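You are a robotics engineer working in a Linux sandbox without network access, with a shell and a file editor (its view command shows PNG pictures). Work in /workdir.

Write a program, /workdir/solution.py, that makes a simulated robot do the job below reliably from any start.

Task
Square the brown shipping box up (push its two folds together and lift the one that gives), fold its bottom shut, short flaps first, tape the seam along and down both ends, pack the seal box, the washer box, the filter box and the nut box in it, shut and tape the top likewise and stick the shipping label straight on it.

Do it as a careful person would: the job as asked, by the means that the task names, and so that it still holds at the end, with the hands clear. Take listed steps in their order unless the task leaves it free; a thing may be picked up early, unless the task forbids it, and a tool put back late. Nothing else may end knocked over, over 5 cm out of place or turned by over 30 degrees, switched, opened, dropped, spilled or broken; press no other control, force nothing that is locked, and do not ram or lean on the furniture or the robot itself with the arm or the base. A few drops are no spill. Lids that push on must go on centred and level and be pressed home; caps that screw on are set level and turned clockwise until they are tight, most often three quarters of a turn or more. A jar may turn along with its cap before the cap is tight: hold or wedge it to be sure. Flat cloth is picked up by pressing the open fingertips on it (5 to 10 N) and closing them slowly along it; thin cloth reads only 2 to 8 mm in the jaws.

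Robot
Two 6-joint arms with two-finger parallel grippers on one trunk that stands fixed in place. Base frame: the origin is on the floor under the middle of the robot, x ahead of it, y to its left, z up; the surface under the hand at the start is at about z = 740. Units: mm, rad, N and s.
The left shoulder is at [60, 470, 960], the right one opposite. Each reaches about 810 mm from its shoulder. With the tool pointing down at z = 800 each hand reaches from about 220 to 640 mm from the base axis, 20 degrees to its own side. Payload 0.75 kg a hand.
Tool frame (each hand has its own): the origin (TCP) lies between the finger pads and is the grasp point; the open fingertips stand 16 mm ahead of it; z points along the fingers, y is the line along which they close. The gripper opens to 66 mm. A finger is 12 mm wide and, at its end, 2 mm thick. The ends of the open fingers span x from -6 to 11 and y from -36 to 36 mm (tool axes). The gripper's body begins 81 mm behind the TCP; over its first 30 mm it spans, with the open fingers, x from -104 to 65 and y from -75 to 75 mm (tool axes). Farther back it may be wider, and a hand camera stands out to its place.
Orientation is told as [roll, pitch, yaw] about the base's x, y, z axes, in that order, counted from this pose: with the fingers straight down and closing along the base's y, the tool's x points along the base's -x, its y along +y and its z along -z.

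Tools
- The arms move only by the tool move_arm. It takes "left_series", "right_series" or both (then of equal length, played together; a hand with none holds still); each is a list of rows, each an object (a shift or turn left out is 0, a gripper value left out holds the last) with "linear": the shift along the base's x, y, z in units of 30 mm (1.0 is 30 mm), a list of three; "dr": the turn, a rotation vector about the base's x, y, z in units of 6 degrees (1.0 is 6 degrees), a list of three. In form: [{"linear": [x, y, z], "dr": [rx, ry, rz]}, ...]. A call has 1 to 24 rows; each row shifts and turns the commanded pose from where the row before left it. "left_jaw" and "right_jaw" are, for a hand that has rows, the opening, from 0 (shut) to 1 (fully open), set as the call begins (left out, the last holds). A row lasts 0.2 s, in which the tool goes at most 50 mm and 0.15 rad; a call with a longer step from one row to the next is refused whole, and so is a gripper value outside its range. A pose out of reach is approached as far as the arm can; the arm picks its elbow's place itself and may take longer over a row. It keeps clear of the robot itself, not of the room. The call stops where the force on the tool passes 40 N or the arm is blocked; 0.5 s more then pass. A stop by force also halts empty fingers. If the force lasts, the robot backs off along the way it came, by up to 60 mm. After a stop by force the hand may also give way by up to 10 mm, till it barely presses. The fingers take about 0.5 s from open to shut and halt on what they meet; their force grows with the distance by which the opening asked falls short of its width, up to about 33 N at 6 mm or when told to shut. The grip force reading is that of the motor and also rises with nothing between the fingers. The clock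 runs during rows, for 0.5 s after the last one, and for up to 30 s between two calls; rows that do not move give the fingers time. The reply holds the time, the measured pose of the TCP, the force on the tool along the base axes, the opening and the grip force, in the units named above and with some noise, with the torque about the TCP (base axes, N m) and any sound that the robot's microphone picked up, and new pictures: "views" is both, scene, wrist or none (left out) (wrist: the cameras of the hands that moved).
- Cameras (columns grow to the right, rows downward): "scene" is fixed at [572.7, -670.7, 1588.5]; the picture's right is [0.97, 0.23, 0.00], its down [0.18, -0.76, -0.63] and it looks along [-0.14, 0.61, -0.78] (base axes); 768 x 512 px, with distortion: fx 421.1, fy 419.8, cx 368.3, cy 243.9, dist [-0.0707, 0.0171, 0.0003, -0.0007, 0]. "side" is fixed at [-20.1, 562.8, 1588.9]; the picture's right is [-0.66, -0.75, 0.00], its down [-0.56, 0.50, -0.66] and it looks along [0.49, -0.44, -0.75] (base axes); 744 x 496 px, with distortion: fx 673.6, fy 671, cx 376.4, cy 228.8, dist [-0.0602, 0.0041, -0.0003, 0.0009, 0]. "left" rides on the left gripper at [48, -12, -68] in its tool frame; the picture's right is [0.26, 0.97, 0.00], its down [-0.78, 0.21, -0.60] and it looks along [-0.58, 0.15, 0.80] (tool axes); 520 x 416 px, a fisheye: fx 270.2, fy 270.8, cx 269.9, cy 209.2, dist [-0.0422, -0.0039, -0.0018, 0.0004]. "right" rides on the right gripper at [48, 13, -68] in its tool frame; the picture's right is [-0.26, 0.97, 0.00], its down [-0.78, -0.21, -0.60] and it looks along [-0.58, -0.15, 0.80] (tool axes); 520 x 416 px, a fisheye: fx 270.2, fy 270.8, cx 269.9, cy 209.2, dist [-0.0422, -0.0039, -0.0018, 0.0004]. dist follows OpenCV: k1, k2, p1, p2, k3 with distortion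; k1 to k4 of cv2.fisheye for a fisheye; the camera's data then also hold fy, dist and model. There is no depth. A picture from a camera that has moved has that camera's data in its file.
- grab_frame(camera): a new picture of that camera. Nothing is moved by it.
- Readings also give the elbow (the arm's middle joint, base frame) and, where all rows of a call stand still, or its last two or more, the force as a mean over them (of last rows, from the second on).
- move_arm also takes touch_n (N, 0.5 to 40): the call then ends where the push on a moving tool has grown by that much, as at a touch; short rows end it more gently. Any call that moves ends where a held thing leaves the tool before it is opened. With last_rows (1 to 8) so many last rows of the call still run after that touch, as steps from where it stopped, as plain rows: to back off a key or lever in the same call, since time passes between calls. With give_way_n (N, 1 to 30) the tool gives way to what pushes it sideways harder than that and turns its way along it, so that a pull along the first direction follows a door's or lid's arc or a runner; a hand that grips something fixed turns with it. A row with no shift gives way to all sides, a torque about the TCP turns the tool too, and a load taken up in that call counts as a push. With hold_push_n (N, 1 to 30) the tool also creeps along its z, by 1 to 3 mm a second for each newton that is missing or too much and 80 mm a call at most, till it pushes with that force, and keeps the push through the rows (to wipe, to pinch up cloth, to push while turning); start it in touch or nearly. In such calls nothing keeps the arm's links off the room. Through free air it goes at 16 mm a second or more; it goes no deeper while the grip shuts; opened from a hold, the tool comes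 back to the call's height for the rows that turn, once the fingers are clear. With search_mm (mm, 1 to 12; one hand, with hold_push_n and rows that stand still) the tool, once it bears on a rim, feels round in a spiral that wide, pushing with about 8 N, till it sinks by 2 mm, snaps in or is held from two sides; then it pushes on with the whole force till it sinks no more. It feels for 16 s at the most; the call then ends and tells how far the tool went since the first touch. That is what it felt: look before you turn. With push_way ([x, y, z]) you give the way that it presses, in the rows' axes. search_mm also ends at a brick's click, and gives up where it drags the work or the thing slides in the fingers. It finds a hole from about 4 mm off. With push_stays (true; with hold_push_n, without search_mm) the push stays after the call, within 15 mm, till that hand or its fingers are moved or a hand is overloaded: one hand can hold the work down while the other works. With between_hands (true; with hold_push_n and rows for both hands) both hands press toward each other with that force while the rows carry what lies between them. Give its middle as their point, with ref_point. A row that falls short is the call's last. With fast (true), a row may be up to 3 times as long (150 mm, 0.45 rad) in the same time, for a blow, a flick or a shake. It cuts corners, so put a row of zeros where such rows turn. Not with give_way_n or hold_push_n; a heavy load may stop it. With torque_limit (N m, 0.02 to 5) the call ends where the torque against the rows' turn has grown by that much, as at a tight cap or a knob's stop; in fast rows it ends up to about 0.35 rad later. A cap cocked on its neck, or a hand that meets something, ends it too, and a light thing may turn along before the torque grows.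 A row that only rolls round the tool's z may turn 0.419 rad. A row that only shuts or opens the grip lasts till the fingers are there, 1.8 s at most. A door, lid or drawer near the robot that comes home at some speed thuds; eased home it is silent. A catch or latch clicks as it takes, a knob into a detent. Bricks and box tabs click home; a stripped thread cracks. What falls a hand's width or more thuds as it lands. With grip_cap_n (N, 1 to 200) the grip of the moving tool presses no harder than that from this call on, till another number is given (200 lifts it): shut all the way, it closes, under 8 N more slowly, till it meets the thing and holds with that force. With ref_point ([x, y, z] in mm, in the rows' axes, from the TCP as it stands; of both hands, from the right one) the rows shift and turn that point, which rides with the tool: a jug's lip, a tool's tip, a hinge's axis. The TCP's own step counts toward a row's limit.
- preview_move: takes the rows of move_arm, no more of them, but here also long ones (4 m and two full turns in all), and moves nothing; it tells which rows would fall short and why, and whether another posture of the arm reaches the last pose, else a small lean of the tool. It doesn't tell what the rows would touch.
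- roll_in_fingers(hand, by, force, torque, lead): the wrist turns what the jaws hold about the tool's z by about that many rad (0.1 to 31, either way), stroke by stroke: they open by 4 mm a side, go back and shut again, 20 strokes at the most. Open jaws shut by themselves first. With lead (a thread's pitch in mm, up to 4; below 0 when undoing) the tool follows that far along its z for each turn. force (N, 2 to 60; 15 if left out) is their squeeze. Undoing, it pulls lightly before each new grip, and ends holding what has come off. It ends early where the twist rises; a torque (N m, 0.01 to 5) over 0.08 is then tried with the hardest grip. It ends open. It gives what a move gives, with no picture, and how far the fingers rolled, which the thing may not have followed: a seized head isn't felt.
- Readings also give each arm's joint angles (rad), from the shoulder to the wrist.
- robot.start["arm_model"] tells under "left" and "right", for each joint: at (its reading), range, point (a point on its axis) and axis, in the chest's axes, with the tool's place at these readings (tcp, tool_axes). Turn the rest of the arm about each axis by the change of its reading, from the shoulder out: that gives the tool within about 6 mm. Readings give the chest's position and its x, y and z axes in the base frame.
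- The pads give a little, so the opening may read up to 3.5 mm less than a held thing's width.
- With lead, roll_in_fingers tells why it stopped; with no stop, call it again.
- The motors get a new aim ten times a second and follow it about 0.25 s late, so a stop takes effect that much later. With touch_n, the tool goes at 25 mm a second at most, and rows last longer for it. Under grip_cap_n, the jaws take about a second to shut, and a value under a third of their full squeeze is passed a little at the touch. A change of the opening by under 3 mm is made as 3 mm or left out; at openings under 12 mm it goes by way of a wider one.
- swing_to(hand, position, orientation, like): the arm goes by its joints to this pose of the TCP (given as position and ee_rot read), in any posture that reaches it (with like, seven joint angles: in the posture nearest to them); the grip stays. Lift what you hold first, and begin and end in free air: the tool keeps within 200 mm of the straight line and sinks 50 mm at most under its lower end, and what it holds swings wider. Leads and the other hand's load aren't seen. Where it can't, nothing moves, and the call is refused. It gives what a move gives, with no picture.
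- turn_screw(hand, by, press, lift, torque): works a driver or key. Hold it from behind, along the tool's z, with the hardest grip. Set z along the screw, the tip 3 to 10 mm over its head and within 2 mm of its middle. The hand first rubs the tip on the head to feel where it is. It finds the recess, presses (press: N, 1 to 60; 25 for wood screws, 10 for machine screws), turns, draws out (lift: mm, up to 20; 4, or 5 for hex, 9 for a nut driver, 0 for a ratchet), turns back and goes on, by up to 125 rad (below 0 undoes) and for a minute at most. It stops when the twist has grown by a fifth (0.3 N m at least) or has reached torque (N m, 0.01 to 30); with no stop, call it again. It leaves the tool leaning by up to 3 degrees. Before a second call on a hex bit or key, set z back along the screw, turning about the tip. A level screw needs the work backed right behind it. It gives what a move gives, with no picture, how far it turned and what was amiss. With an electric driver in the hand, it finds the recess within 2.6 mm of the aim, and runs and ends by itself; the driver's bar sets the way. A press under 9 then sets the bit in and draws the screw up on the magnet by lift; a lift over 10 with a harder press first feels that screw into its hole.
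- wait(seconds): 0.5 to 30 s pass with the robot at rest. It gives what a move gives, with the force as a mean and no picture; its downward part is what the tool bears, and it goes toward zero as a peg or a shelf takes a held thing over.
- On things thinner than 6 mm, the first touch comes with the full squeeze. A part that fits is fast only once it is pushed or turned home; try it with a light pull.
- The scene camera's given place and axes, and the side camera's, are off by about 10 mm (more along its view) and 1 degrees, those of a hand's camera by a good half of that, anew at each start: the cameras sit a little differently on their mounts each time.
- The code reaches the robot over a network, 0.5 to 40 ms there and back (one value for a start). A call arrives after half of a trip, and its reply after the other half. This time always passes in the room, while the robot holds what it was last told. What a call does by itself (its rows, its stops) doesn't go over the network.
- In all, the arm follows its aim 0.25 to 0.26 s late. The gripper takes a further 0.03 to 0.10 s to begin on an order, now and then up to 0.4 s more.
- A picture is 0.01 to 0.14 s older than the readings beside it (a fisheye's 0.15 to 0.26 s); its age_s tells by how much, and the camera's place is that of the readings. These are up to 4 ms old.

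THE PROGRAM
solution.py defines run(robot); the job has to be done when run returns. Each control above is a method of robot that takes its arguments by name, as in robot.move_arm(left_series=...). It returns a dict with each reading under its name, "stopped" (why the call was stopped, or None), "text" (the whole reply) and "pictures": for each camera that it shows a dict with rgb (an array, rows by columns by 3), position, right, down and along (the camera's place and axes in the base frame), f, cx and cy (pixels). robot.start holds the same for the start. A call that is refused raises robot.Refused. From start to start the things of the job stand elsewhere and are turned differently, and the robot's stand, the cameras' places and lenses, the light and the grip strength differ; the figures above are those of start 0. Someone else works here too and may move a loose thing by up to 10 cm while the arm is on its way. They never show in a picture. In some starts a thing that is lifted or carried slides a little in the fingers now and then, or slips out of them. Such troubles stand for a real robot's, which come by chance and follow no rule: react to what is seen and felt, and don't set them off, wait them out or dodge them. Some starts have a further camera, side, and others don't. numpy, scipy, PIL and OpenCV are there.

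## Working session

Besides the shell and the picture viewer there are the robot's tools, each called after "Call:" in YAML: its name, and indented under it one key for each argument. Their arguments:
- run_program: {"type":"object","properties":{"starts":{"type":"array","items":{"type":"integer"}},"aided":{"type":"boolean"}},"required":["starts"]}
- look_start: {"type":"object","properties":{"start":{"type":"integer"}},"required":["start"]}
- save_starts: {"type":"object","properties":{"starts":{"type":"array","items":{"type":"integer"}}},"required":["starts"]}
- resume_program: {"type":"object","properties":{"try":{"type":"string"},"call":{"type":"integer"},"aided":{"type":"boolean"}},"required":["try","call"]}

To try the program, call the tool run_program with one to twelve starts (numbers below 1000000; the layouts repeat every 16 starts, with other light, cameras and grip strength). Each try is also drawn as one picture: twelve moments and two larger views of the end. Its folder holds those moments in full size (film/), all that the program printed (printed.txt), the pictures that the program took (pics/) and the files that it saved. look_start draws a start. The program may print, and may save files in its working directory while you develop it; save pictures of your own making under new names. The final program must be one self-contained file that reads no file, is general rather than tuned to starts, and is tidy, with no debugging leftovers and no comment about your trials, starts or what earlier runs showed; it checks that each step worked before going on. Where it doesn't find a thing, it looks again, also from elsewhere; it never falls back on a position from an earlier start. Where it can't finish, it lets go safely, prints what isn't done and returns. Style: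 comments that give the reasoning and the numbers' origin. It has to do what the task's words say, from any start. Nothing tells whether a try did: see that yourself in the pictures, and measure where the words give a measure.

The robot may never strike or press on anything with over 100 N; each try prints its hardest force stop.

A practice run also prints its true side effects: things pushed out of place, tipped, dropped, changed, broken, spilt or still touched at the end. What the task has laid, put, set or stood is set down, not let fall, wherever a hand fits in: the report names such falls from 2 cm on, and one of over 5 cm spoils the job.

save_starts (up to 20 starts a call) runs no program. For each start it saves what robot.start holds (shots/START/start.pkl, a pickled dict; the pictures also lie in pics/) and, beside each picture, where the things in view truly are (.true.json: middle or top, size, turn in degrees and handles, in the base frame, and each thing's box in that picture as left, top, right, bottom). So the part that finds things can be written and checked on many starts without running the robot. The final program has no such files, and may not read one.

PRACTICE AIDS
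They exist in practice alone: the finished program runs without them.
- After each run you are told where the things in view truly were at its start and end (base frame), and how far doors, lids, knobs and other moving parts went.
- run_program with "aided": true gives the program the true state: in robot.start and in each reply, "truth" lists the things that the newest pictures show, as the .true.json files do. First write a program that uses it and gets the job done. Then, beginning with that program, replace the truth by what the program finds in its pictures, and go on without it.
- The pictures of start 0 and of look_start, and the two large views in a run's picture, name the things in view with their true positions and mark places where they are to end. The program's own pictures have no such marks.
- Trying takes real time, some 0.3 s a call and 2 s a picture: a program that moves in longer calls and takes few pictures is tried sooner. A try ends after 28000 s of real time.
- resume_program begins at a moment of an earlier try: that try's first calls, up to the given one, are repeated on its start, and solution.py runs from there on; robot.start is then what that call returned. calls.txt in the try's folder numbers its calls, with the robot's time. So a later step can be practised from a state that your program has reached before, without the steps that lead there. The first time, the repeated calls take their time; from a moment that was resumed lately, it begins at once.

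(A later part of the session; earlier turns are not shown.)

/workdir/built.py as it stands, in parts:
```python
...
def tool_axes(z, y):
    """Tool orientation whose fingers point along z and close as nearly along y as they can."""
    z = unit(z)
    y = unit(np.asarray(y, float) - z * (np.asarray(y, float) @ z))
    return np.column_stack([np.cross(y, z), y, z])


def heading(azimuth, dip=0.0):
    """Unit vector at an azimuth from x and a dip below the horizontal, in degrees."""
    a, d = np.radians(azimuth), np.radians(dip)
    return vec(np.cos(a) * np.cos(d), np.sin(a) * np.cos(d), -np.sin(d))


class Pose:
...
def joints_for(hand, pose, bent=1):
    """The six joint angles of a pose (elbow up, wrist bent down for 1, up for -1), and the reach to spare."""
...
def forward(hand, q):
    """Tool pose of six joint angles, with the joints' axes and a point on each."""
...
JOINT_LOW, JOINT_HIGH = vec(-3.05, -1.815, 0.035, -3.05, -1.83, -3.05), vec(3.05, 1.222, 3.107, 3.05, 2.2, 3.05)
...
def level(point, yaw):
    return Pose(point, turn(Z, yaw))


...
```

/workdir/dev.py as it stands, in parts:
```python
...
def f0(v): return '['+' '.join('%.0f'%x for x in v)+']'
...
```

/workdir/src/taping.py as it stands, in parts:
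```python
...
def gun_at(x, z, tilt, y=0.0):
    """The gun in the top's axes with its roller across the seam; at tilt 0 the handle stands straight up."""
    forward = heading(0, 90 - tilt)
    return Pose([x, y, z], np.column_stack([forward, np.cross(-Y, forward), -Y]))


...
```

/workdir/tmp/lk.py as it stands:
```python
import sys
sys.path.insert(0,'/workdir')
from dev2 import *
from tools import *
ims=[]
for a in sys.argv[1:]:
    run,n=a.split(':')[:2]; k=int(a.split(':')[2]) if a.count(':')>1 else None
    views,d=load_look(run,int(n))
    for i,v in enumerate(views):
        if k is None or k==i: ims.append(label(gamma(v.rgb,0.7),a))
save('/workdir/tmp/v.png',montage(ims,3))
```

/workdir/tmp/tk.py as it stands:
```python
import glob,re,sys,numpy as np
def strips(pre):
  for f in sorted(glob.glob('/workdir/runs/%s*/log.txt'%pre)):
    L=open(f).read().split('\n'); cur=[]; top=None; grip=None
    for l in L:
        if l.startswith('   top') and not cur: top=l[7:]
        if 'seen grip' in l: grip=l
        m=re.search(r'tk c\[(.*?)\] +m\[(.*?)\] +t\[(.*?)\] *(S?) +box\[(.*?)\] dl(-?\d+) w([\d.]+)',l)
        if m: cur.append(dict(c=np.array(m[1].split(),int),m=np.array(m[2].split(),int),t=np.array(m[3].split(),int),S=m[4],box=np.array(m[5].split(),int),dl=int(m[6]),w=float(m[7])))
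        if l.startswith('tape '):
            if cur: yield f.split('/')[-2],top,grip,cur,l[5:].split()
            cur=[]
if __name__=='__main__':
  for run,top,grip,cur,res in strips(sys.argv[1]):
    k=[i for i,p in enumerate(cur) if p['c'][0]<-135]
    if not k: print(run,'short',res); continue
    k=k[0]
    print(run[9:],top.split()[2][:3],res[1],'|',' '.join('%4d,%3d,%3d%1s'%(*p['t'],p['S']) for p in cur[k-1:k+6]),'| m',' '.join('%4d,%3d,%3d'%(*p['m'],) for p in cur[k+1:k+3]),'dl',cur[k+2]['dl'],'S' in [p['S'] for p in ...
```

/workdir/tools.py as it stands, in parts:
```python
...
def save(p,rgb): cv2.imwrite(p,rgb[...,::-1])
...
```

View /workdir/tmp/v.png

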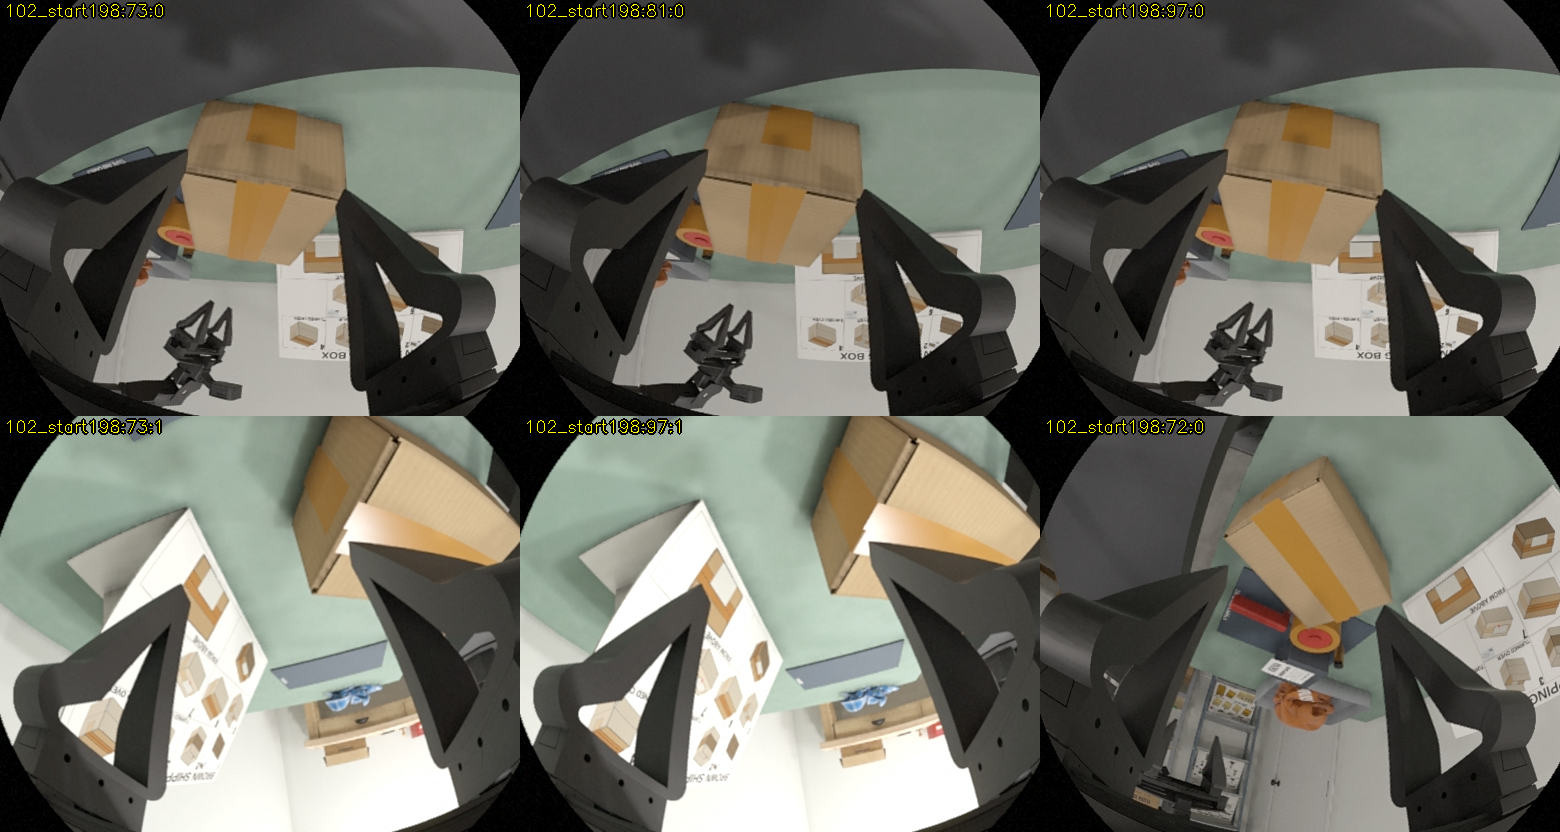

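```bash
cd /workdir; ls -la built.py; grep -n "def lay_tape" -A45 built.py | cut -c1-170; ./ck 102_start207; sed -n '/=== tape1/,/^tape /p' runs/102_start207/log.txt | cut -c1-130
```

```text
-rw-r--r-- 1 agent agent 93026 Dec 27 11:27 built.py
1511:def lay_tape(job, grip, hold):
1512-    rig, top, stroke = job.rig, job.box.top, Stroke(job, grip, hold)
1513-    try:
1514-        up_right_end(stroke)
1515-        along_seam(stroke)
1516-        down_left_end(stroke)
1517-        rig.move(right=top @ gun_at(-60, 75, 10, -60) @ grip, left=top @ side_hold(80).shifted(vec(-20, 40, 0)), step=20)
1518-    except Snag:
1519-        rig.rise(rig.aim['right'].p[2] + 75 - stroke.roller()[2], 'right')
1520-        rig.rise(top.p[2] + 100, 'left')
1521-
1522-
1523-def return_gun(job, grip):
1524-    """From anywhere at the height of `hover` back to where the gun was first taken. The arm cannot fold much closer
1525-    than to a gun whose roller lies at x = 550."""
1526-    rig, job.gun = job.rig, job.home.shifted(np.clip(555 - job.home.p[0], 0, 15) * X)
1527-    rig.travel(right=gun_way(job.gun, grip)[0])
1528-    grip = see_grip(rig, grip, ['right'])
1529-    rig.reach(right=gun_way(job.gun, grip)[1:], step=20)
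1530-    rig.reach(right=(job.gun @ grip).shifted(2 * Z), step=8)
1531-    leave_gun(job)
1532-
1533-
1534-def stow_gun(job):
1535-    """Sees to it that the gun lies in its place, whatever has become of it."""
1536-    rig = job.rig
1537-    for _ in range(4):
1538-        try:
1539-            if holds_gun(rig):
1540-                rig.rise(TABLE + 235, 'right')
1541-                return_gun(job, GUN_GRIP)
1542-            job.gun = see_gun(rig, job.gun, 300)
1543-            distance, angle = apart(job.gun, job.home or job.gun)
1544-            if job.idle or distance < 32 and angle < 12:
1545-                job.idle = job.idle or job.gun
1546-                return
1547-            take_gun(job)
1548-        except Snag:
1549-            rig.anchor('right')
1550-    raise Trouble('the tape gun could not be put back')
1551-
1552-
1553-def tape_track(view, stations, across):
1554-    """For each station, how far beside it the tape's middle runs; nan where there is no tape. The tape is 48 mm wide
1555-    and more orange than the board on both sides of it."""
1556-    offsets = np.arange(-66, 67, 2.0)
102_start207 survey@1 square_box@28 stand_up@232 fold1@249 tape1@332
=== tape1 t458 n332
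held l e[2 -8 30] F[-2 -1 24] r e[4 5 4] F[-2 -1 -2] [351 -106 866] y-33.0 t90 c88 bb=90 fb=90 lb=90 rb=90 ft=2
  see#32 the box q0.94 n156 [0 -0 0 0 -0 -0 92 90 83 85 86] | [351 -106 866] y-33.0 t90 c88 bb=90 fb=90 lb=90 rb=90 ft=2
   top [392.1 -42.4 917.2] -33.3
  see#33 the tape gun q0.72 n44 [0 -0 0 0 0 0] | 
  see#34 the tape gun q0.61 n37 [-1 1 0 0 0 0] | [453 -423 775] y-3.0 t0
  see#35 the grip q0.40 n41 [4 -0 -2 -0 14 0] | 
   seen grip [-194.2 33.7 -1.8] delta 38.1 twist -0.1
   grip p [-191.5 28.3 -2.3] delta 36.9 twist 0.3 w 21.9
   tk c[110 0 -57]      m[125 -3 -63]     t[126 -0 -63]      box[4 1] dl37 w21.9
   tk c[78 2 -57]       m[106 -2 -62]     t[126 -2 -65]      box[4 1] dl37 w23.2
   tk c[78 4 -35]       m[106 -2 -37]     t[126 1 -39]       box[4 1] dl37 w23.0
   tk c[90 5 -15]       m[107 4 -16]      t[127 5 -19]       box[4 1] dl37 w23.0
   tk c[100 4 12]       m[105 7 12]       t[108 8 10]        box[4 1] dl37 w21.9
   tk c[92 2 18]        m[93 5 12]        t[94 7 11]         box[4 1] dl37 w21.9
   tk c[80 1 -3]        m[88 9 13]        t[88 10 11]        box[4 1] dl37 w21.9
   tk c[40 -5 -6]       m[51 5 13]        t[52 5 11]         box[4 1] dl38 w21.9
   tk c[-10 -6 -6]      m[2 3 12]         t[6 2 11]          box[4 1] dl38 w21.9
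   tk c[-50 -6 -8]      m[-39 5 11]       t[-37 1 10]        box[4 0] dl40 w21.9
   tk c[-95 -7 -8]      m[-85 3 10]       t[-82 -0 11]       box[4 0] dl40 w21.9
   tk c[-125 -8 -6]     m[-124 -2 0]      t[-126 -6 -3]      box[4 0] dl40 w21.6
   tk c[-143 2 2]       m[-142 7 4]       t[-143 5 2]        box[4 0] dl40 w21.9
   tk c[-115 2 -3]      m[-122 1 -11]     t[-125 -3 -15]     box[4 0] dl40 w21.9
   tk c[-96 2 -0]       m[-111 2 -9]      t[-127 2 -25]      box[4 0] dl39 w23.0
   tk c[-96 2 -25]      m[-110 -0 -33]    t[-124 -1 -47]     box[4 0] dl39 w23.0
   tk c[-96 3 -45]      m[-111 0 -48]     t[-125 0 -63]      box[4 0] dl39 w23.0
   tk c[-96 4 -60]      m[-110 1 -63]     t[-126 1 -78]      box[4 0] dl39 w23.0
   tk c[-150 5 -60]     m[-148 2 -60]     t[-164 3 -73]      box[4 0] dl39 w23.0
   tk c[-155 5 -20]     m[-156 3 -26]     t[-171 11 -35]     box[4 0] dl37 w22.8
   tk c[-150 4 30]      m[-152 5 28]      t[-167 13 21]      box[4 0] dl37 w22.8
   tk c[-140 3 75]      m[-141 4 85]      t[-157 13 80]      box[4 0] dl36 w22.8
  see#36 the grip q0.61 n31 [1 -0 0 0 1 -1] | 
  see#37 the tape gun q0.75 n49 [1 -2 0 0 0 0] | [454 -423 775] y-2.0 t0
  see#38 the box q0.89 n255 [-0 6 -0 -0 -0 2 92 82 85 65 85] | [357 -101 866] y-32.0 t90 c87 bb=90 fb=90 lb=90 rb=90
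   top [395.3 -37.2 917.1] -31.6
tape ########### ----- #####
```

```bash
cd /workdir; cat > tmp/reach.py <<'E'
import sys
sys.path.insert(0,'/workdir')
from dev2 import *
from taping import *
import glob,re
tops=[]
for f in glob.glob('/workdir/runs/102*/log.txt'):
    L=open(f).read().split('\n')
    for i,l in enumerate(L):
        if l.startswith('held'):
            m=[x for x in L[i:i+4] if x.startswith('   top')]
            if m: tops.append([float(v) for v in re.findall(r'-?[\d.]+',m[0])])
tops=np.array(tops); print(tops.min(0),tops.max(0))
corners=np.array([(x,y,z) for x in(-104,65) for y in(-75,75) for z in(-81,-111)],float)
for zt in (843,917):
  T=tops[np.abs(tops[:,2]-zt)<10]
  for tilt in (53,62,70,78,85):
    out=[]
    for dl in (38,52):
      g=Pose([-190,33.5,-3],tool_axes(heading(0,dl),-Y)); sp=[];low=[];q4=[];jl=[]
      for t in T:
        top=level(t[:3],t[3])
        for x,z in ((-143,0),(-96,0),(-96,-50),(-150,-50)):
            p=top@gun_at(x,z,tilt)@g; q,s=joints_for('right',p); sp.append(s); q4.append(np.degrees(q)); jl.append(np.min((JOINT_HIGH-JOINT_LOW)/2-np.abs(q-(JOINT_HIGH+JOINT_LOW)/2)))
            low.append(min((p@corners)[:,2].min(),forward('right',q)[2][3:,2].min()-40))
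      q4=np.array(q4)
      out.append('dl%d spare %4.0f jl %3.0f low %3.0f q %s..%s'%(dl,min(sp),np.degrees(min(jl)),min(low),f0(q4.min(0)),f0(q4.max(0))))
    print(zt,tilt,*out,sep='\n      ')
print(np.degrees(JOINT_LOW),np.degrees(JOINT_HIGH))
E
./py tmp/reach.py
```

```text
[365.1 -50.7 843.1 -34.8] [421.  -17.7 918.3 -26.9]
843
      53
      dl38 spare   39 jl  20 low 889 q [91 30 53 -71 63 31]..[102 50 84 -62 83 46]
      dl52 spare   86 jl  28 low 873 q [90 25 73 -90 53 45]..[102 42 98 -74 68 62]
843
      62
      dl38 spare   24 jl  10 low 857 q [94 37 44 -76 70 27]..[105 60 80 -68 88 46]
      dl52 spare   70 jl  20 low 845 q [93 31 67 -93 60 41]..[105 50 94 -78 73 61]
843
      70
      dl38 spare    8 jl  -1 low 827 q [96 43 29 -80 76 22]..[107 71 76 -73 93 45]
      dl52 spare   54 jl  13 low 819 q [96 37 60 -96 66 38]..[107 57 91 -82 78 59]
843
      78
      dl38 spare   -8 jl -14 low 797 q [98 50 11 -84 82 10]..[108 85 72 -78 98 44]
      dl52 spare   39 jl   5 low 792 q [97 43 53 -98 71 34]..[108 65 88 -86 82 56]
843
      85
      dl38 spare  -21 jl -18 low 770 q [99 56 11 -88 86 9]..[109 88 69 -83 99 42]
      dl52 spare   26 jl  -2 low 768 q [98 49 45 -101 76 30]..[109 72 86 -89 85 53]
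917
      53
      dl38 spare   -4 jl   9 low 963 q [90 31 11 -64 73 7]..[100 60 71 -61 96 33]
      dl52 spare   44 jl  28 low 947 q [90 23 55 -78 58 29]..[100 42 88 -69 73 46]
917
      62
      dl38 spare  -14 jl   1 low 931 q [93 37 11 -71 78 5]..[102 69 68 -68 97 33]
      dl52 spare   35 jl  20 low 919 q [93 28 50 -84 64 25]..[102 50 85 -74 77 45]
917
      70
      dl38 spare  -21 jl  -3 low 901 q [95 42 11 -76 82 3]..[104 73 65 -74 99 32]
      dl52 spare   27 jl  13 low 893 q [95 34 46 -88 69 22]..[104 57 83 -79 81 44]
917
      78
      dl38 spare  -30 jl  -8 low 871 q [96 48 11 -81 86 3]..[105 78 62 -79 100 31]
      dl52 spare   18 jl   6 low 866 q [96 39 40 -92 74 19]..[105 64 80 -84 84 43]
917
      85
      dl38 spare  -38 jl -11 low 844 q [97 53 11 -86 90 1]..[106 81 58 -84 100 30]
      dl52 spare   10 jl  -1 low 842 q [97 44 33 -95 77 15]..[106 71 78 -88 86 41]
[-174.8 -104.     2.  -174.8 -104.9 -174.8] [174.8  70.  178.  174.8 126.1 174.8]
```

```bash
cd /workdir; cat > tmp/tk2.py <<'E'
import sys
sys.path.insert(0,'/workdir/tmp')
from tk import *
for run,top,grip,cur,res in strips(sys.argv[1]):
    k=[i for i,p in enumerate(cur) if p['c'][0]==80 and p['c'][2]>-5]
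    k=k[0] if k else 6
    print(run[9:],top.split()[2][:3],res[2],'|',' '.join('%3d,%3d(%2d)%1s'%(p['t'][0],p['t'][2],p['m'][0]-p['c'][0],p['S']) for p in cur[1:5]),'..%d'%k,' '.join('%3d,%2d,%2d%1s'%(*p['t'],p['S']) for p in cur[k:k+5]),res[0])
E
./py tmp/tk2.py 102
```

```text
194 917 ##### | 125,-57(37)  126,-35(35)  126,-14(23)  105, 15( 5)  ..6  86,12,11   49, 6,11    7, 3,11  -36, 4,11  -83, 2,11  ###########
194 843 ##### | 125,-55(35)  124,-36(33)S 124,-18(21)  105, 12( 4)  ..6  87, 8,11   49, 6,12    7, 1,11  -38, 4,12  -85, 2,11  ###########
196 917 ##### | 124,-57(37)  126,-37(35)  126,-14(23)  109, 14( 6)  ..6  90,13,11   50, 9,11    8, 5,12  -38, 6,11  -83, 5,11  ###########
196 843 ##### | 125,-55(37)  127,-36(35)S 127,-15(23)  111, 11( 8)  ..6  92,13,12   54, 7,12    7, 4,12  -35, 8,11  -79, 4,12  ###########
198 917 -#### | 126,-69(32)  124,-41(31)  128,-22(20)  118,  7( 8)  ..7  91, 7,11S  52, 3,10    9,-2,10  -30,-4,11  -74,-5,11  ###########
198 917 ##### | 128,-68(31)  126,-41(32)  125,-20(20)  117,  9( 7)  ..6  89,11,11   50, 7,11    3, 1,11  -35,-3,10  -76,-5,11  ###########
198 843 -#### | 127,-62(32)  126,-41(30)S 126,-20(18)  111, 11(10)  ..6  95,11,11S  58, 4,12   15, 1,11  -26, 1,11  -73, 1,11  ###########
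198 843 -#### | 125,-66(29)  127,-45(30)S 127,-21(17)  116,  9(10)  ..6  91,10,11S  52, 3,11    8,-3,10  -32,-2,10  -75,-2,10  ###########
198 843 ##### | 127,-66(30)  126,-45(30)S 126,-20(18)  114,  9(10)  ..6  95, 7,11   55, 5,11   11,-3,11  -28, 0,10  -72,-2,10  ###########
198 843 ##### | 125,-65(29)  128,-46(29)S 125,-21(17)  112, 10( 8)  ..6  92, 7,11   54, 2,10   10,-4,11  -30,-2,11  -75,-3,11  ###########
199 917 ##### | 125,-63(35)  125,-36(35)  128,-17(23)  108, 11( 7)  ..6  93,10,12   52, 5,11    7, 6,12  -33, 6,11  -80, 3,11  ###########
199 844 ##### | 126,-58(31)  126,-38(29)S 125,-17(17)  105, 12( 6)  ..6  88,11,11   52, 7,12    1, 1,11  -38, 5,11  -83, 4,11  ###########
200 917 ##### | 126,-59(37)  126,-36(34)  126,-13(22)  108, 17( 6)  ..6  89,14,11   50, 9,11    1, 4,11  -40, 7,11  -86, 5,11  --#########
200 917 ##### | 125,-58(36)  127,-32(34)  126,-12(23)  107, 16( 6)  ..6  89,12,11   51, 8,11    0, 6,11  -41, 5,11  -87, 5,12  -##########
200 917 ##### | 125,-56(39)  126,-30(37)  128,-11(26)  110, 17( 9)  ..6  92,12,11   53, 8,11    4, 4,11  -40, 9,11  -87, 6,10  -##########
200 843 -#### | 127,-57(34)  126,-39(32)S 125,-12(20)  108, 17( 6)  ..6  93,25,12   55,19,12    4,18,12S -37,27,13  -84,28,12  ------#-#--
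200 843 -#### | 126,-62(31)  127,-44(29)S 125,-16(17)  107, 11( 5)  ..6  88,15,11S  50, 9,11    2, 6,10  -38, 5,11  -81, 5,12  ###########
200 843 ##### | 127,-71(29)  127,-51(28)S 126,-24(16)  121,  3( 8)  ..7  85,16,11   47, 8,11   -3, 3,10  -35,-1,11  -77,-2,11  ###########
201 917 ##### | 126,-65(34)  125,-40(32)  126,-20(20)  116,  9( 9)  ..6  93, 9,11   55, 4,11   11,-2,11  -35,-1,10  -75, 0,11  ###########
201 843 ##### | 128,-63(31)  126,-42(30)S 127,-21(17)  109, 12( 8)  ..6  93, 6,11   56, 5,12   12,-1,11  -32, 0,11  -74,-2,11  ###########
201 843 ##### | 126,-63(32)  124,-44(31)S 127,-21(19)  115,  9(10)  ..6  95, 6,11S  55, 2,11    7,-5,10  -33,-4,11  -74,-4,11  ###########
202 917 ##### | 127,-57(37)  125,-35(35)  126,-14(23)  105, 14( 4)  ..6  85,10,11   46, 6,11    0, 4,11  -40, 3,11  -86, 1,11  ###########
202 843 ##### | 127,-61(39)  127,-42(38)S 126,-18(26)  116, 10(10)  ..6  93,14,12   55,10,12    8, 5,12  -37, 8,11  -79, 5,12  ###########
202 843 ##### | 125,-56(40)  126,-37(38)S 125,-13(26)  110, 15( 8)  ..6  93,16,12   56,12,12S   6, 6,12  -36,11,11  -83,12,12  ###########
203 917 ##### | 126,-67(29)  127,-39(29)  126,-19(17)  109, 10( 7)  ..6  89, 8,11   52, 3,11    3,-2,10  -36,-2,11  -81,-4,10  ###########
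203 844 ----# | 127,-66(29)  127,-46(28)S 127,-21(17)  117,  7(11)  ..6  93, 9,11S  54, 5,11    9,-1,11  -25,-1,10  -72,-3,10  ###########
203 844 ##### | 127,-65(29)  126,-44(29)S 126,-20(17)  112, 10(10)  ..6  90, 8,11   53, 1,11    5,-5,10  -30,-2,11  -76,-4,10  ###########
203 844 ##### | 126,-65(29)  128,-45(29)S 126,-21(17)  115,  9(10)  ..6  92,11,11   52, 6,11    3, 1,10  -32,-2,11  -80,-1,11  ###########
203 844 ##### | 126,-51(30)  126,-32(28)  124, -8(16)  106, 23( 6)  ..6  88, 6,11   51, 3,12    3, 1,11S -40, 5,11  -85, 2,11  ###########
205 918 ##### | 126,-58(36)  127,-39(34)  125,-15(23)  107, 13( 7)  ..6  90,12,11   53, 8,11    8, 6,12  -34, 6,11  -79, 3,11  ###########
205 844 ##### | 124,-54(33)  124,-36(32)S 125,-16(19)  107, 11( 6)  ..6  88, 9,11   51, 6,12    0, 2,11  -36, 5,11  -81, 2,10  ###########
206 917 ##### | 126,-60(30)  125,-34(30)  126,-14(18)  109, 13( 6)  ..6  94,11,11   56, 6,11    9, 4,12  -32, 5,11  -78,-1,11  ###########
206 843 -#### | 126,-63(27)  126,-43(28)S 125,-23(16)  113, 11( 7)  ..6  90, 9,11S  49, 4,11    7, 1,11  -36,-1,10  -79,-1,11  ##########-
206 843 -#### | 127,-63(30)  127,-43(29)S 126,-18(16)  112, 11( 9)  ..6  93,15,11S  56,11,12    5, 6,11  -31, 7,11  -75, 3,11  ###########
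206 843 ##### | 127,-64(31)  127,-45(31)S 127,-21(18)  114, 10(10)  ..6  93,10,11   55, 5,12    8, 1,11  -29, 2,11  -75, 1,11  ###########
206 843 ##### | 125,-58(30)  126,-38(29)S 126,-13(17)  109, 14( 7)  ..6  91,10,11S  55, 7,12    6, 4,11  -34, 5,11  -80, 3,12  ###########
207 917 ##### | 126,-65(28)  126,-39(28)  127,-19(17)  108, 10( 5)  ..6  88,10,11   52, 5,11    6, 2,11  -37, 1,10  -82, 0,11  ###########
207 917 ##### | 125,-60(29)  125,-36(28)  127,-13(17)  109, 14( 7)  ..6  91,13,12   54, 7,12    6, 3,12  -35, 9,11  -83, 5,10  ###########
207 917 ##### | 126,-58(29)  126,-32(28)  127,-12(15)  107, 17( 6)  ..6  90,10,11   53, 6,11    6, 5,11  -40, 7,11  -85, 5,11  ###########
207 917 ##### | 125,-66(29)  125,-39(29)  127,-19(17)  111, 10( 9)  ..6  94, 7,11   55, 3,11    4,-1,11  -31,-4,11  -78,-2,10  ###########
```

```bash
cd /workdir; grep -n "see#\|^tape\|===" runs/102_start200/log.txt | sed -n '/tape1/,/turn_over/p' | cut -c1-110 | grep -B1 "^[0-9]*:tape"; echo; sed -n '/=== square_box/,$p' runs/102_start192/log.txt | cut -c1-200 | head -60
```

```text
84:  see#31 the box q0.91 n252 [-5 3 0 0 -1 -1 92 82 85 87 85] | [376 -88 866] y-33.0 t90 c88 bb=90 fb=90 lb=9
86:tape --######### ##### #####
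--
119:  see#39 the box q0.91 n243 [-3 6 0 0 -0 -1 92 81 86 87 86] | [376 -84 866] y-34.0 t90 c88 bb=90 fb=90 lb=
121:tape -########## ##### #####
--
154:  see#47 the box q0.90 n238 [-3 5 0 0 -0 0 92 79 86 87 85] | [378 -81 866] y-34.0 t90 c88 bb=90 fb=90 lb=9
156:tape -########## ##### #####

=== square_box t30 n28
  see#8 the lying box q0.97 n254 [445 64 740 -12 2] | [438 69 742] y-101.0 t0 c2 
flat [444.6 64.4 740.0 -12.1 2.4] [472.0 64.4 740.0 -3.0 2.4]
  see#9 the lying box q0.97 n234 [478 67 740 -3 2] | [473 72 742] y-93.0 t0 c2 
flat [477.8 66.5 740.0 -3.2 2.0] [477.8 66.5 740.0 -3.0 2.0]
  see#10 the lying box left q0.84 n46 [479 70 739 -4 2] | [] yNone tNone c2 
  rest [-118.5 -22.1 3.3]
  see#11 the lying box right q0.85 n111 [487 61 740 -5 2] | [] yNone tNone c2 
  in [-75.1 -258.2 2.2]
lifted 82 left -0.1 l e[6 -4 8] F[-0 3 7] r e[2 2 -3] F[-7 -7 1] [] yNone tNone c62 
  see#12 the lying box q0.21 n44 [345 16 740 -2 17] | [307 0 822] y-40.0 t39 c25 rb=-8
  see#13 the lying box q0.14 n37 [396 7 740 -27 95] | [] yNone tNone c21 rb=-7
  see#14 the lying box q0.18 n29 [349 58 740 1 53] | [290 -38 817] y-26.0 t34 c32 rb=-8
  see#15 the lying box q0.30 n62 [319 -23 740 50 11] | [287 -5 939] y-42.0 t45 c20 rb=-6
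TROUBLE the lying box was not found
```

```bash
cd /workdir; cat src/squaring.py
```

```text
from seeing import *

SPOT_YAW = -32.0
# The corner angle from which the shut fingers fit under the leaning end wall.
AJAR = 32


def survey(job):
    rig = job.rig
    for _ in range(3):
        job.lying = calibrate(rig, find_flat_box(rig))
        if job.lying is not None:
            break
    else:
        raise Trouble('the cameras could not be calibrated')
    edge = find_table_edge(rig)
    job.gun = job.idle = see_gun(rig, Pose([590, -380, TABLE + 35]), 400)
    job.spot = vec(np.clip(edge + 130, 380, 415), max(-45, job.gun.p[1] + 256))


def slide_flat(rig, flat, goal):
    """Both hands press their open fingertips on the flat box, which grips them better than the table, and move it."""
    def press(frame, height):
        return {h: frame @ tip_pose(vec(-30, y, height), hand_axes(-SIDE[h] * 48, 77), TIP)
                for h, y in (('left', 50), ('right', -190))}

    start, end = lying_frame(flat), lying_frame(goal)
    # A half open box is pressed flat again on the way down.
    rig.travel(**press(start, 80 + 2 * INNER_W * np.sin(np.radians(flat[4]))))
    rig.reach(**press(start, 30))
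    drag = 4 * capped(end.p - start.p, 10) / 10
    for frame, force in ((start, -5 * Z), (end, drag - 5 * Z)):
        rig.move(**{h: rig.loaded(h, p, (force, TIP)) for h, p in press(frame, 12).items()}, step=8)
    rig.move(**press(end, 25), step=8)
    rig.anchor(*HANDS)
    rig.rise(TABLE + 120, *HANDS)


def flat_goal(job):
    """The nearest place where both fingertips find table beside the flat box and the right hand clears the gun."""
    x, y, z, yaw, corner = job.lying
    y = max(min(y, 110), job.gun.p[1] + np.interp(job.gun.p[0], [560, 600], [452, 432]))
    return vec(np.clip(x, 472, 478), y, z, np.clip(yaw, -3, 2), min(corner, 12))


def place_flat(job):
    for _ in range(4):
        job.lying = see_lying_box(job.rig, job.lying)
        goal = flat_goal(job)
        job.rig.note('flat', job.lying, goal)
        if np.all(np.abs(goal - job.lying) < [8, 8, 1, 3, 1]):
            return
        slide_flat(job.rig, job.lying, goal)
    job.lying = see_lying_box(job.rig, job.lying)


def spatula(point, azimuth, dip, width):
    """The hand with one finger above the other and the lower fingertip at `point`."""
    R = tool_axes(heading(azimuth, dip), heading(azimuth, dip - 90))
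    return tip_pose(point, R, (3, -max(2, width / 2 + 1), 16))


def clamp_pose(frame, x, z):
    return frame @ spatula(vec(x, -20, z), -4, 45, 0)


def wedge_pose(frame, y, z):
    return frame @ spatula(vec(-75, y, z), 95, 63, 66)


def lifting_pose(frame, angle, shut):
    """The right fingertip on the end wall, which turns up about the fold between the two lower panels."""
    a = np.radians(angle)
    radius = 125 if shut else np.interp(angle, [0, 30, 80], [145, 144, 138])
    point = vec(np.interp(angle, [10, 60], [-75, -40]), -INNER_L - radius * np.cos(a) - 3 * np.sin(a),
                2 + radius * np.sin(a) - 3 * min(0, np.cos(a)))
    azimuth, dip = np.interp(angle, [60, 130], [95, 82]), np.interp(angle, [10, 50], [63, 47])
    return first_in_reach('right', [frame @ spatula(point, azimuth - 1.5 * k, dip - k, 0 if shut else 66) for k in range(14)])


def close_look(job, hand):
    """The lying box as this hand's own camera sees it from where it is, which takes the arm's last errors out."""
    views = job.rig.look(hand)
    fit = Fit(views, [views[0].cardboard()], lying_box, job.lying, [10, 10, 4, 3, 0], reaches=(30, 20, 12, 6, 4, 3))
    job.rig.seen('the lying box ' + hand, views, fit)
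    if fit.quality < 0.45:
        raise Snag('the box is not where it was')
    return lying_frame(fit.x)


def press_down(rig, hand, pose, force):
    """Presses the fingertip on what lies at `pose`; returns how much higher it has come to rest."""
    rig.move(**{hand: rig.loaded(hand, pose, (-force * Z, TIP)).shifted(-3 * Z)}, step=4)
    return rig.pose(hand).p[2] - pose.p[2]


def clamp_flap(job):
    """The lower long flap stands out 4 mm from under the short flap above it. The left fingertip comes in at the
    height of the gap between the two until it nudges the box, and presses on that ledge. Returns the height of the
    hand with the tip on the bare table."""
    rig = job.rig
    # In a box that has begun to open, the finger can go farther in under the short flap.
    deeper = np.interp(job.lying[4], [5, 15], [0, 10])
    for height in (5.5, 7.0, 4.5):
        rig.reach(left=clamp_pose(lying_frame(job.lying), -146, 30))
        frame = close_look(job, 'left')
        rig.reach(left=clamp_pose(frame, -140, 10), step=10)
        frame = frame.shifted(press_down(rig, 'left', clamp_pose(frame, -140, 0), 4) * Z)
        rig.move(left=clamp_pose(frame, -140, 12), step=6)
        for x in (-134, -128, -122):
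            rig.reach(left=clamp_pose(frame, x + deeper, height + deeper / 3), within=1.0, step=4)
        # Pressed harder, the thin fingertip digs into the board's edge and stays caught in it.
        rest = press_down(rig, 'left', clamp_pose(frame, deeper - 119.5, 0), 2.5)
        rig.note('  rest', frame.inv() @ (rig.pose('left') @ vec(3, -2, 16)))
        if 1.8 < rest < 6.5:
            return clamp_pose(frame, 0, 0).p[2]
        release_flap(rig, frame)
    raise Snag('the fingertip missed the flap')


def release_flap(rig, frame):
    rig.move(left=rig.pose('left').shifted(3 * Z), step=5)
    rig.move(left=rig.aim['left'].shifted(frame.R @ vec(-30, 0, 24)), step=10)
    rig.anchor('left')


def swing_wall(rig, frame, start, end, shut):
    angles = np.linspace(start, end, int(abs(end - start) / 8) + 2)[1:]
    rig.move(right=[lifting_pose(frame, a, shut) for a in angles], step=12)


def lift_fold(job, floor):
    """The right finger's pad presses against the right fold, which lies 5 mm over the table, and carries it up."""
    rig = job.rig
    rig.reach(right=wedge_pose(lying_frame(job.lying), -285, 30))
    frame = close_look(job, 'right')
    rig.reach(right=wedge_pose(frame, -278, 10), step=10)
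    frame = frame.shifted(press_down(rig, 'right', wedge_pose(frame, -278, 0), 6) * Z)
    rig.move(right=wedge_pose(frame, -278, 8), step=6)
    for y in (-268, -257):
        rig.reach(right=wedge_pose(frame, y, 2.5), within=1.5, step=5)
    rig.note('  in', frame.inv() @ (rig.pose('right') @ vec(3, -34, 16)))
    for start, end in ((0, 30), (30, 65), (65, 82), (82, 100)):
        swing_wall(rig, frame, start, end, False)
        if rig.pose('left').p[2] < floor + 1.2:
            break
    else:
        rig.wait(10)
    rig.note('lifted %d left %.1f' % (end, rig.pose('left').p[2] - floor))
    # The hand lets the wall spring back, to about half of its angle; leaving earlier would drag the box along.
    swing_wall(rig, frame, end, end / 2 - 7, False)
    rig.move(right=[rig.aim['right'].shifted(frame.R @ vec(0, -25, z)) for z in (10, 60)], step=15)


def overfold(job, depth):
    """The creases spring back by about 45 degrees, so the shut fingertips lay the wall over by that much too far."""
    rig, frame, corner = job.rig, lying_frame(job.lying), job.lying[4]
    start = lifting_pose(frame, corner - 14, True)
    rig.travel(right=start.shifted(frame.R @ vec(0, -40, 60)), jaws={'right': 0})
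    rig.reach(right=[start.shifted(frame.R @ vec(0, -25, 0)), start])
    swing_wall(rig, frame, corner - 14, depth, True)
    rig.note('deep')
    rig.wait(20)
    swing_wall(rig, frame, depth, 60, True)


def see_corner(job, hands):
    job.rig.rise(TABLE + 220, *hands)
    job.lying = see_lying_box(job.rig, job.lying, hands)
    return job.lying[4]


def open_up(job):
    rig, depth = job.rig, 135
    if job.lying[4] > 90:
        return rig.wait(20)
    if job.lying[4] < AJAR or job.lying[4] < 60 and np.any(np.abs(flat_goal(job) - job.lying) > [50, 50, 1, 18, 1]):
        place_flat(job)
    frame = lying_frame(job.lying)
    rig.travel(left=clamp_pose(frame, -160, 130), right=wedge_pose(frame, -285, 170), jaws={'left': 0, 'right': 66})
    floor = clamp_flap(job)
    if job.lying[4] < AJAR:
        lift_fold(job, floor)
    for _ in range(3):
        if rig.pose('left').p[2] < floor + 1.2 or not AJAR <= see_corner(job, ['right']) < 86:
            break
        depth = 135 if job.lying[4] < 65 else min(150, depth + 91 - job.lying[4])
        overfold(job, depth)
    release_flap(rig, frame)


def square_box(job):
    for _ in range(5):
        try:
            open_up(job)
        except Snag:
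            withdraw(job.rig, TABLE + 220)
        if 83 < see_corner(job, HANDS) < 103:
            return
    raise Trouble('the box could not be squared up')


def lying_pose(values):
    """The lying box's middle and axes: x along it, y up, z away from the robot."""
    corner = np.radians(values[4])
    return lying_frame(values) @ Pose([0, -INNER_W * np.cos(corner), BOARD + INNER_W * np.sin(corner)], LYING)


def tip_up(job):
    """The left hand takes the upper long flap at the near end and stands the box on its far end, bottom up."""
    rig = job.rig
    box = lying_pose(job.lying)
    grip = Pose([25 - INNER_W * np.cos(np.radians(job.lying[4])), 76.75, -102], tool_axes(turn(Y, -25) @ Z, Y))
    way, swing = [], SPOT_YAW + 90 - job.lying[3]
    for s in np.linspace(0, 1, 10):
        R = turn(Z, s * swing) @ box.R @ turn(X, 90 * s)
        xy = box.p[:2] + (job.spot - box.p[:2]) * min(1, 1.5 * s)
        way.append(Pose([*xy, TABLE + 12 + 127 * abs(R[2, 2]) + HALF_W * abs(R[2, 1])], R) @ grip)
    park(rig, 'right')
    rig.travel(left=(box @ grip @ Pose(-70 * Z)).shifted(90 * Z), jaws={'left': 66})
    rig.reach(left=box @ grip @ Pose(-60 * Z))
    rig.reach(left=box @ grip, step=15)
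    rig.move(jaws={'left': 0}, rest=4)
    rig.note('pinched', rig.width('left'))
    if rig.width('left') < 1:
        raise Snag('the flap is not between the fingers')
    rig.move(left=way[0], step=10)
    rig.move(left=way[1:], step=20)
    rig.move(left=way[-1].shifted(-12 * Z), step=8, rest=2)
    rig.note('down')
    rig.move(jaws={'left': 50}, rest=3)
    rig.move(left=rig.aim['left'] @ Pose(-70 * Z), step=20)


def stand_up(job):
    """A box that has slid out of the fingers on the way has either come to stand or fallen back."""
    rig = job.rig
    job.box = Box(level([*job.spot, TABLE + 127 + HALF_H], SPOT_YAW), 180 - job.lying[4], np.zeros(4), 0)
    for _ in range(4):
        try:
            tip_up(job)
        except Snag:
            withdraw(rig, job.box.top.p[2] + 115)
        with suppress(Trouble):
            return see_box(job)
        see_corner(job, HANDS)
    raise Trouble('the box could not be stood up')
```

View /workdir/runs/102_start192/film.png

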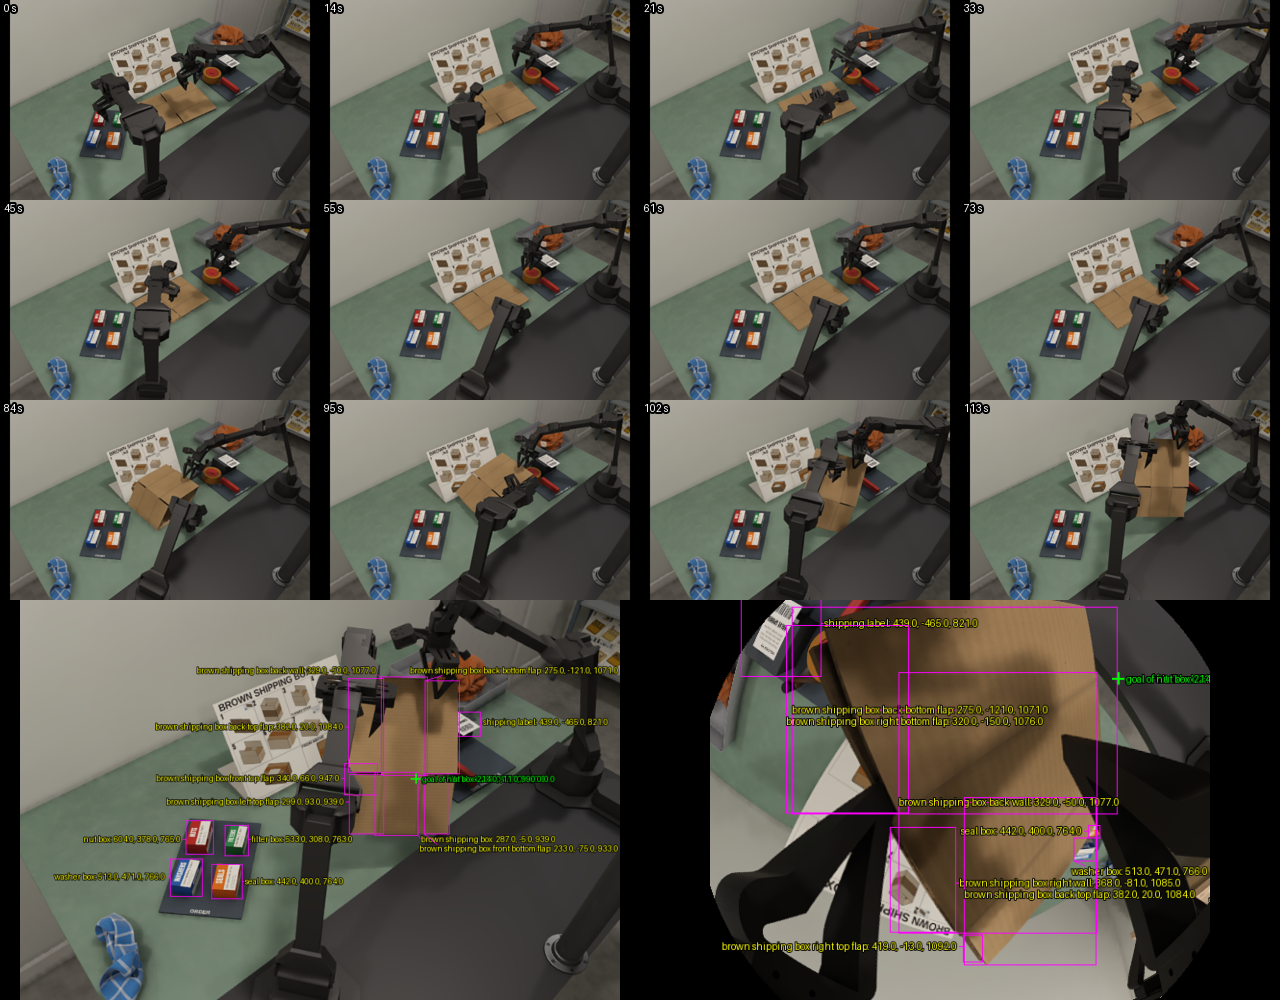

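```bash
cd /workdir; ls runs/102_start192/film; python3 - <<'E'
from PIL import Image
import glob
fs=sorted(glob.glob('/workdir/runs/102_start192/film/*'))
ims=[Image.open(f).convert('RGB') for f in fs[7:12]]
print(ims[0].size)
o=Image.new('RGB',(1500,1000))
for k,i in enumerate(ims): o.paste(i.crop((250,30,650,430)).resize((500,500),Image.LANCZOS),((k%3)*500,(k//3)*500))
o.save('/workdir/tmp/v2.png')
E
./py tmp/lk.py 102_start192:12 102_start192:13 102_start192:15; tail -25 runs/102_start192/calls.txt | head -5; grep -h "lifted" runs/10[012]*/log.txt runs/09*/log.txt | cut -c1-30 | sort | uniq -c | sort -rn | head -30
```

```text
00_0s.png
01_14s.png
02_21s.png
03_33s.png
04_45s.png
05_55s.png
06_61s.png
07_73s.png
08_84s.png
09_95s.png
10_102s.png
11_113s.png
(640, 400)
78 79.3 s move_arm
79 81.6 s move_arm
80 84.1 s move_arm
81 85.8 s move_arm
82 89.4 s move_arm
      2 lifted 100 left 3.2 l e[8 -3 1
      1 lifted 82 left -0.1 l e[6 -4 8
      1 lifted 100 left 3.4 l e[6 -5 1
      1 lifted 100 left 3.4 l e[2 -7 1
      1 lifted 100 left 3.4 l e[2 -6 1
      1 lifted 100 left 3.3 l e[8 -6 1
      1 lifted 100 left 3.3 l e[7 -4 1
      1 lifted 100 left 3.3 l e[7 -3 1
      1 lifted 100 left 3.3 l e[5 -4 1
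      1 lifted 100 left 3.3 l e[3 -8 1
      1 lifted 100 left 3.3 l e[2 -7 1
      1 lifted 100 left 3.3 l e[10 -3 
      1 lifted 100 left 3.3 l e[0 -9 1
      1 lifted 100 left 3.2 l e[7 -3 1
      1 lifted 100 left 3.2 l e[6 -6 1
      1 lifted 100 left 3.2 l e[5 -7 1
      1 lifted 100 left 3.2 l e[3 -6 1
      1 lifted 100 left 3.2 l e[2 -5 1
      1 lifted 100 left 3.2 l e[10 -3 
      1 lifted 100 left 3.1 l e[7 -5 1
      1 lifted 100 left 3.1 l e[7 -3 1
      1 lifted 100 left 3.1 l e[6 -4 1
      1 lifted 100 left 3.1 l e[5 -5 1
      1 lifted 100 left 3.1 l e[3 -8 1
      1 lifted 100 left 3.1 l e[2 -4 1
      1 lifted 100 left 3.1 l e[11 -2 
      1 lifted 100 left 3.1 l e[10 -2 
      1 lifted 100 left 3.0 l e[9 -4 1
      1 lifted 100 left 3.0 l e[9 -2 1
      1 lifted 100 left 3.0 l e[8 -3 9
```

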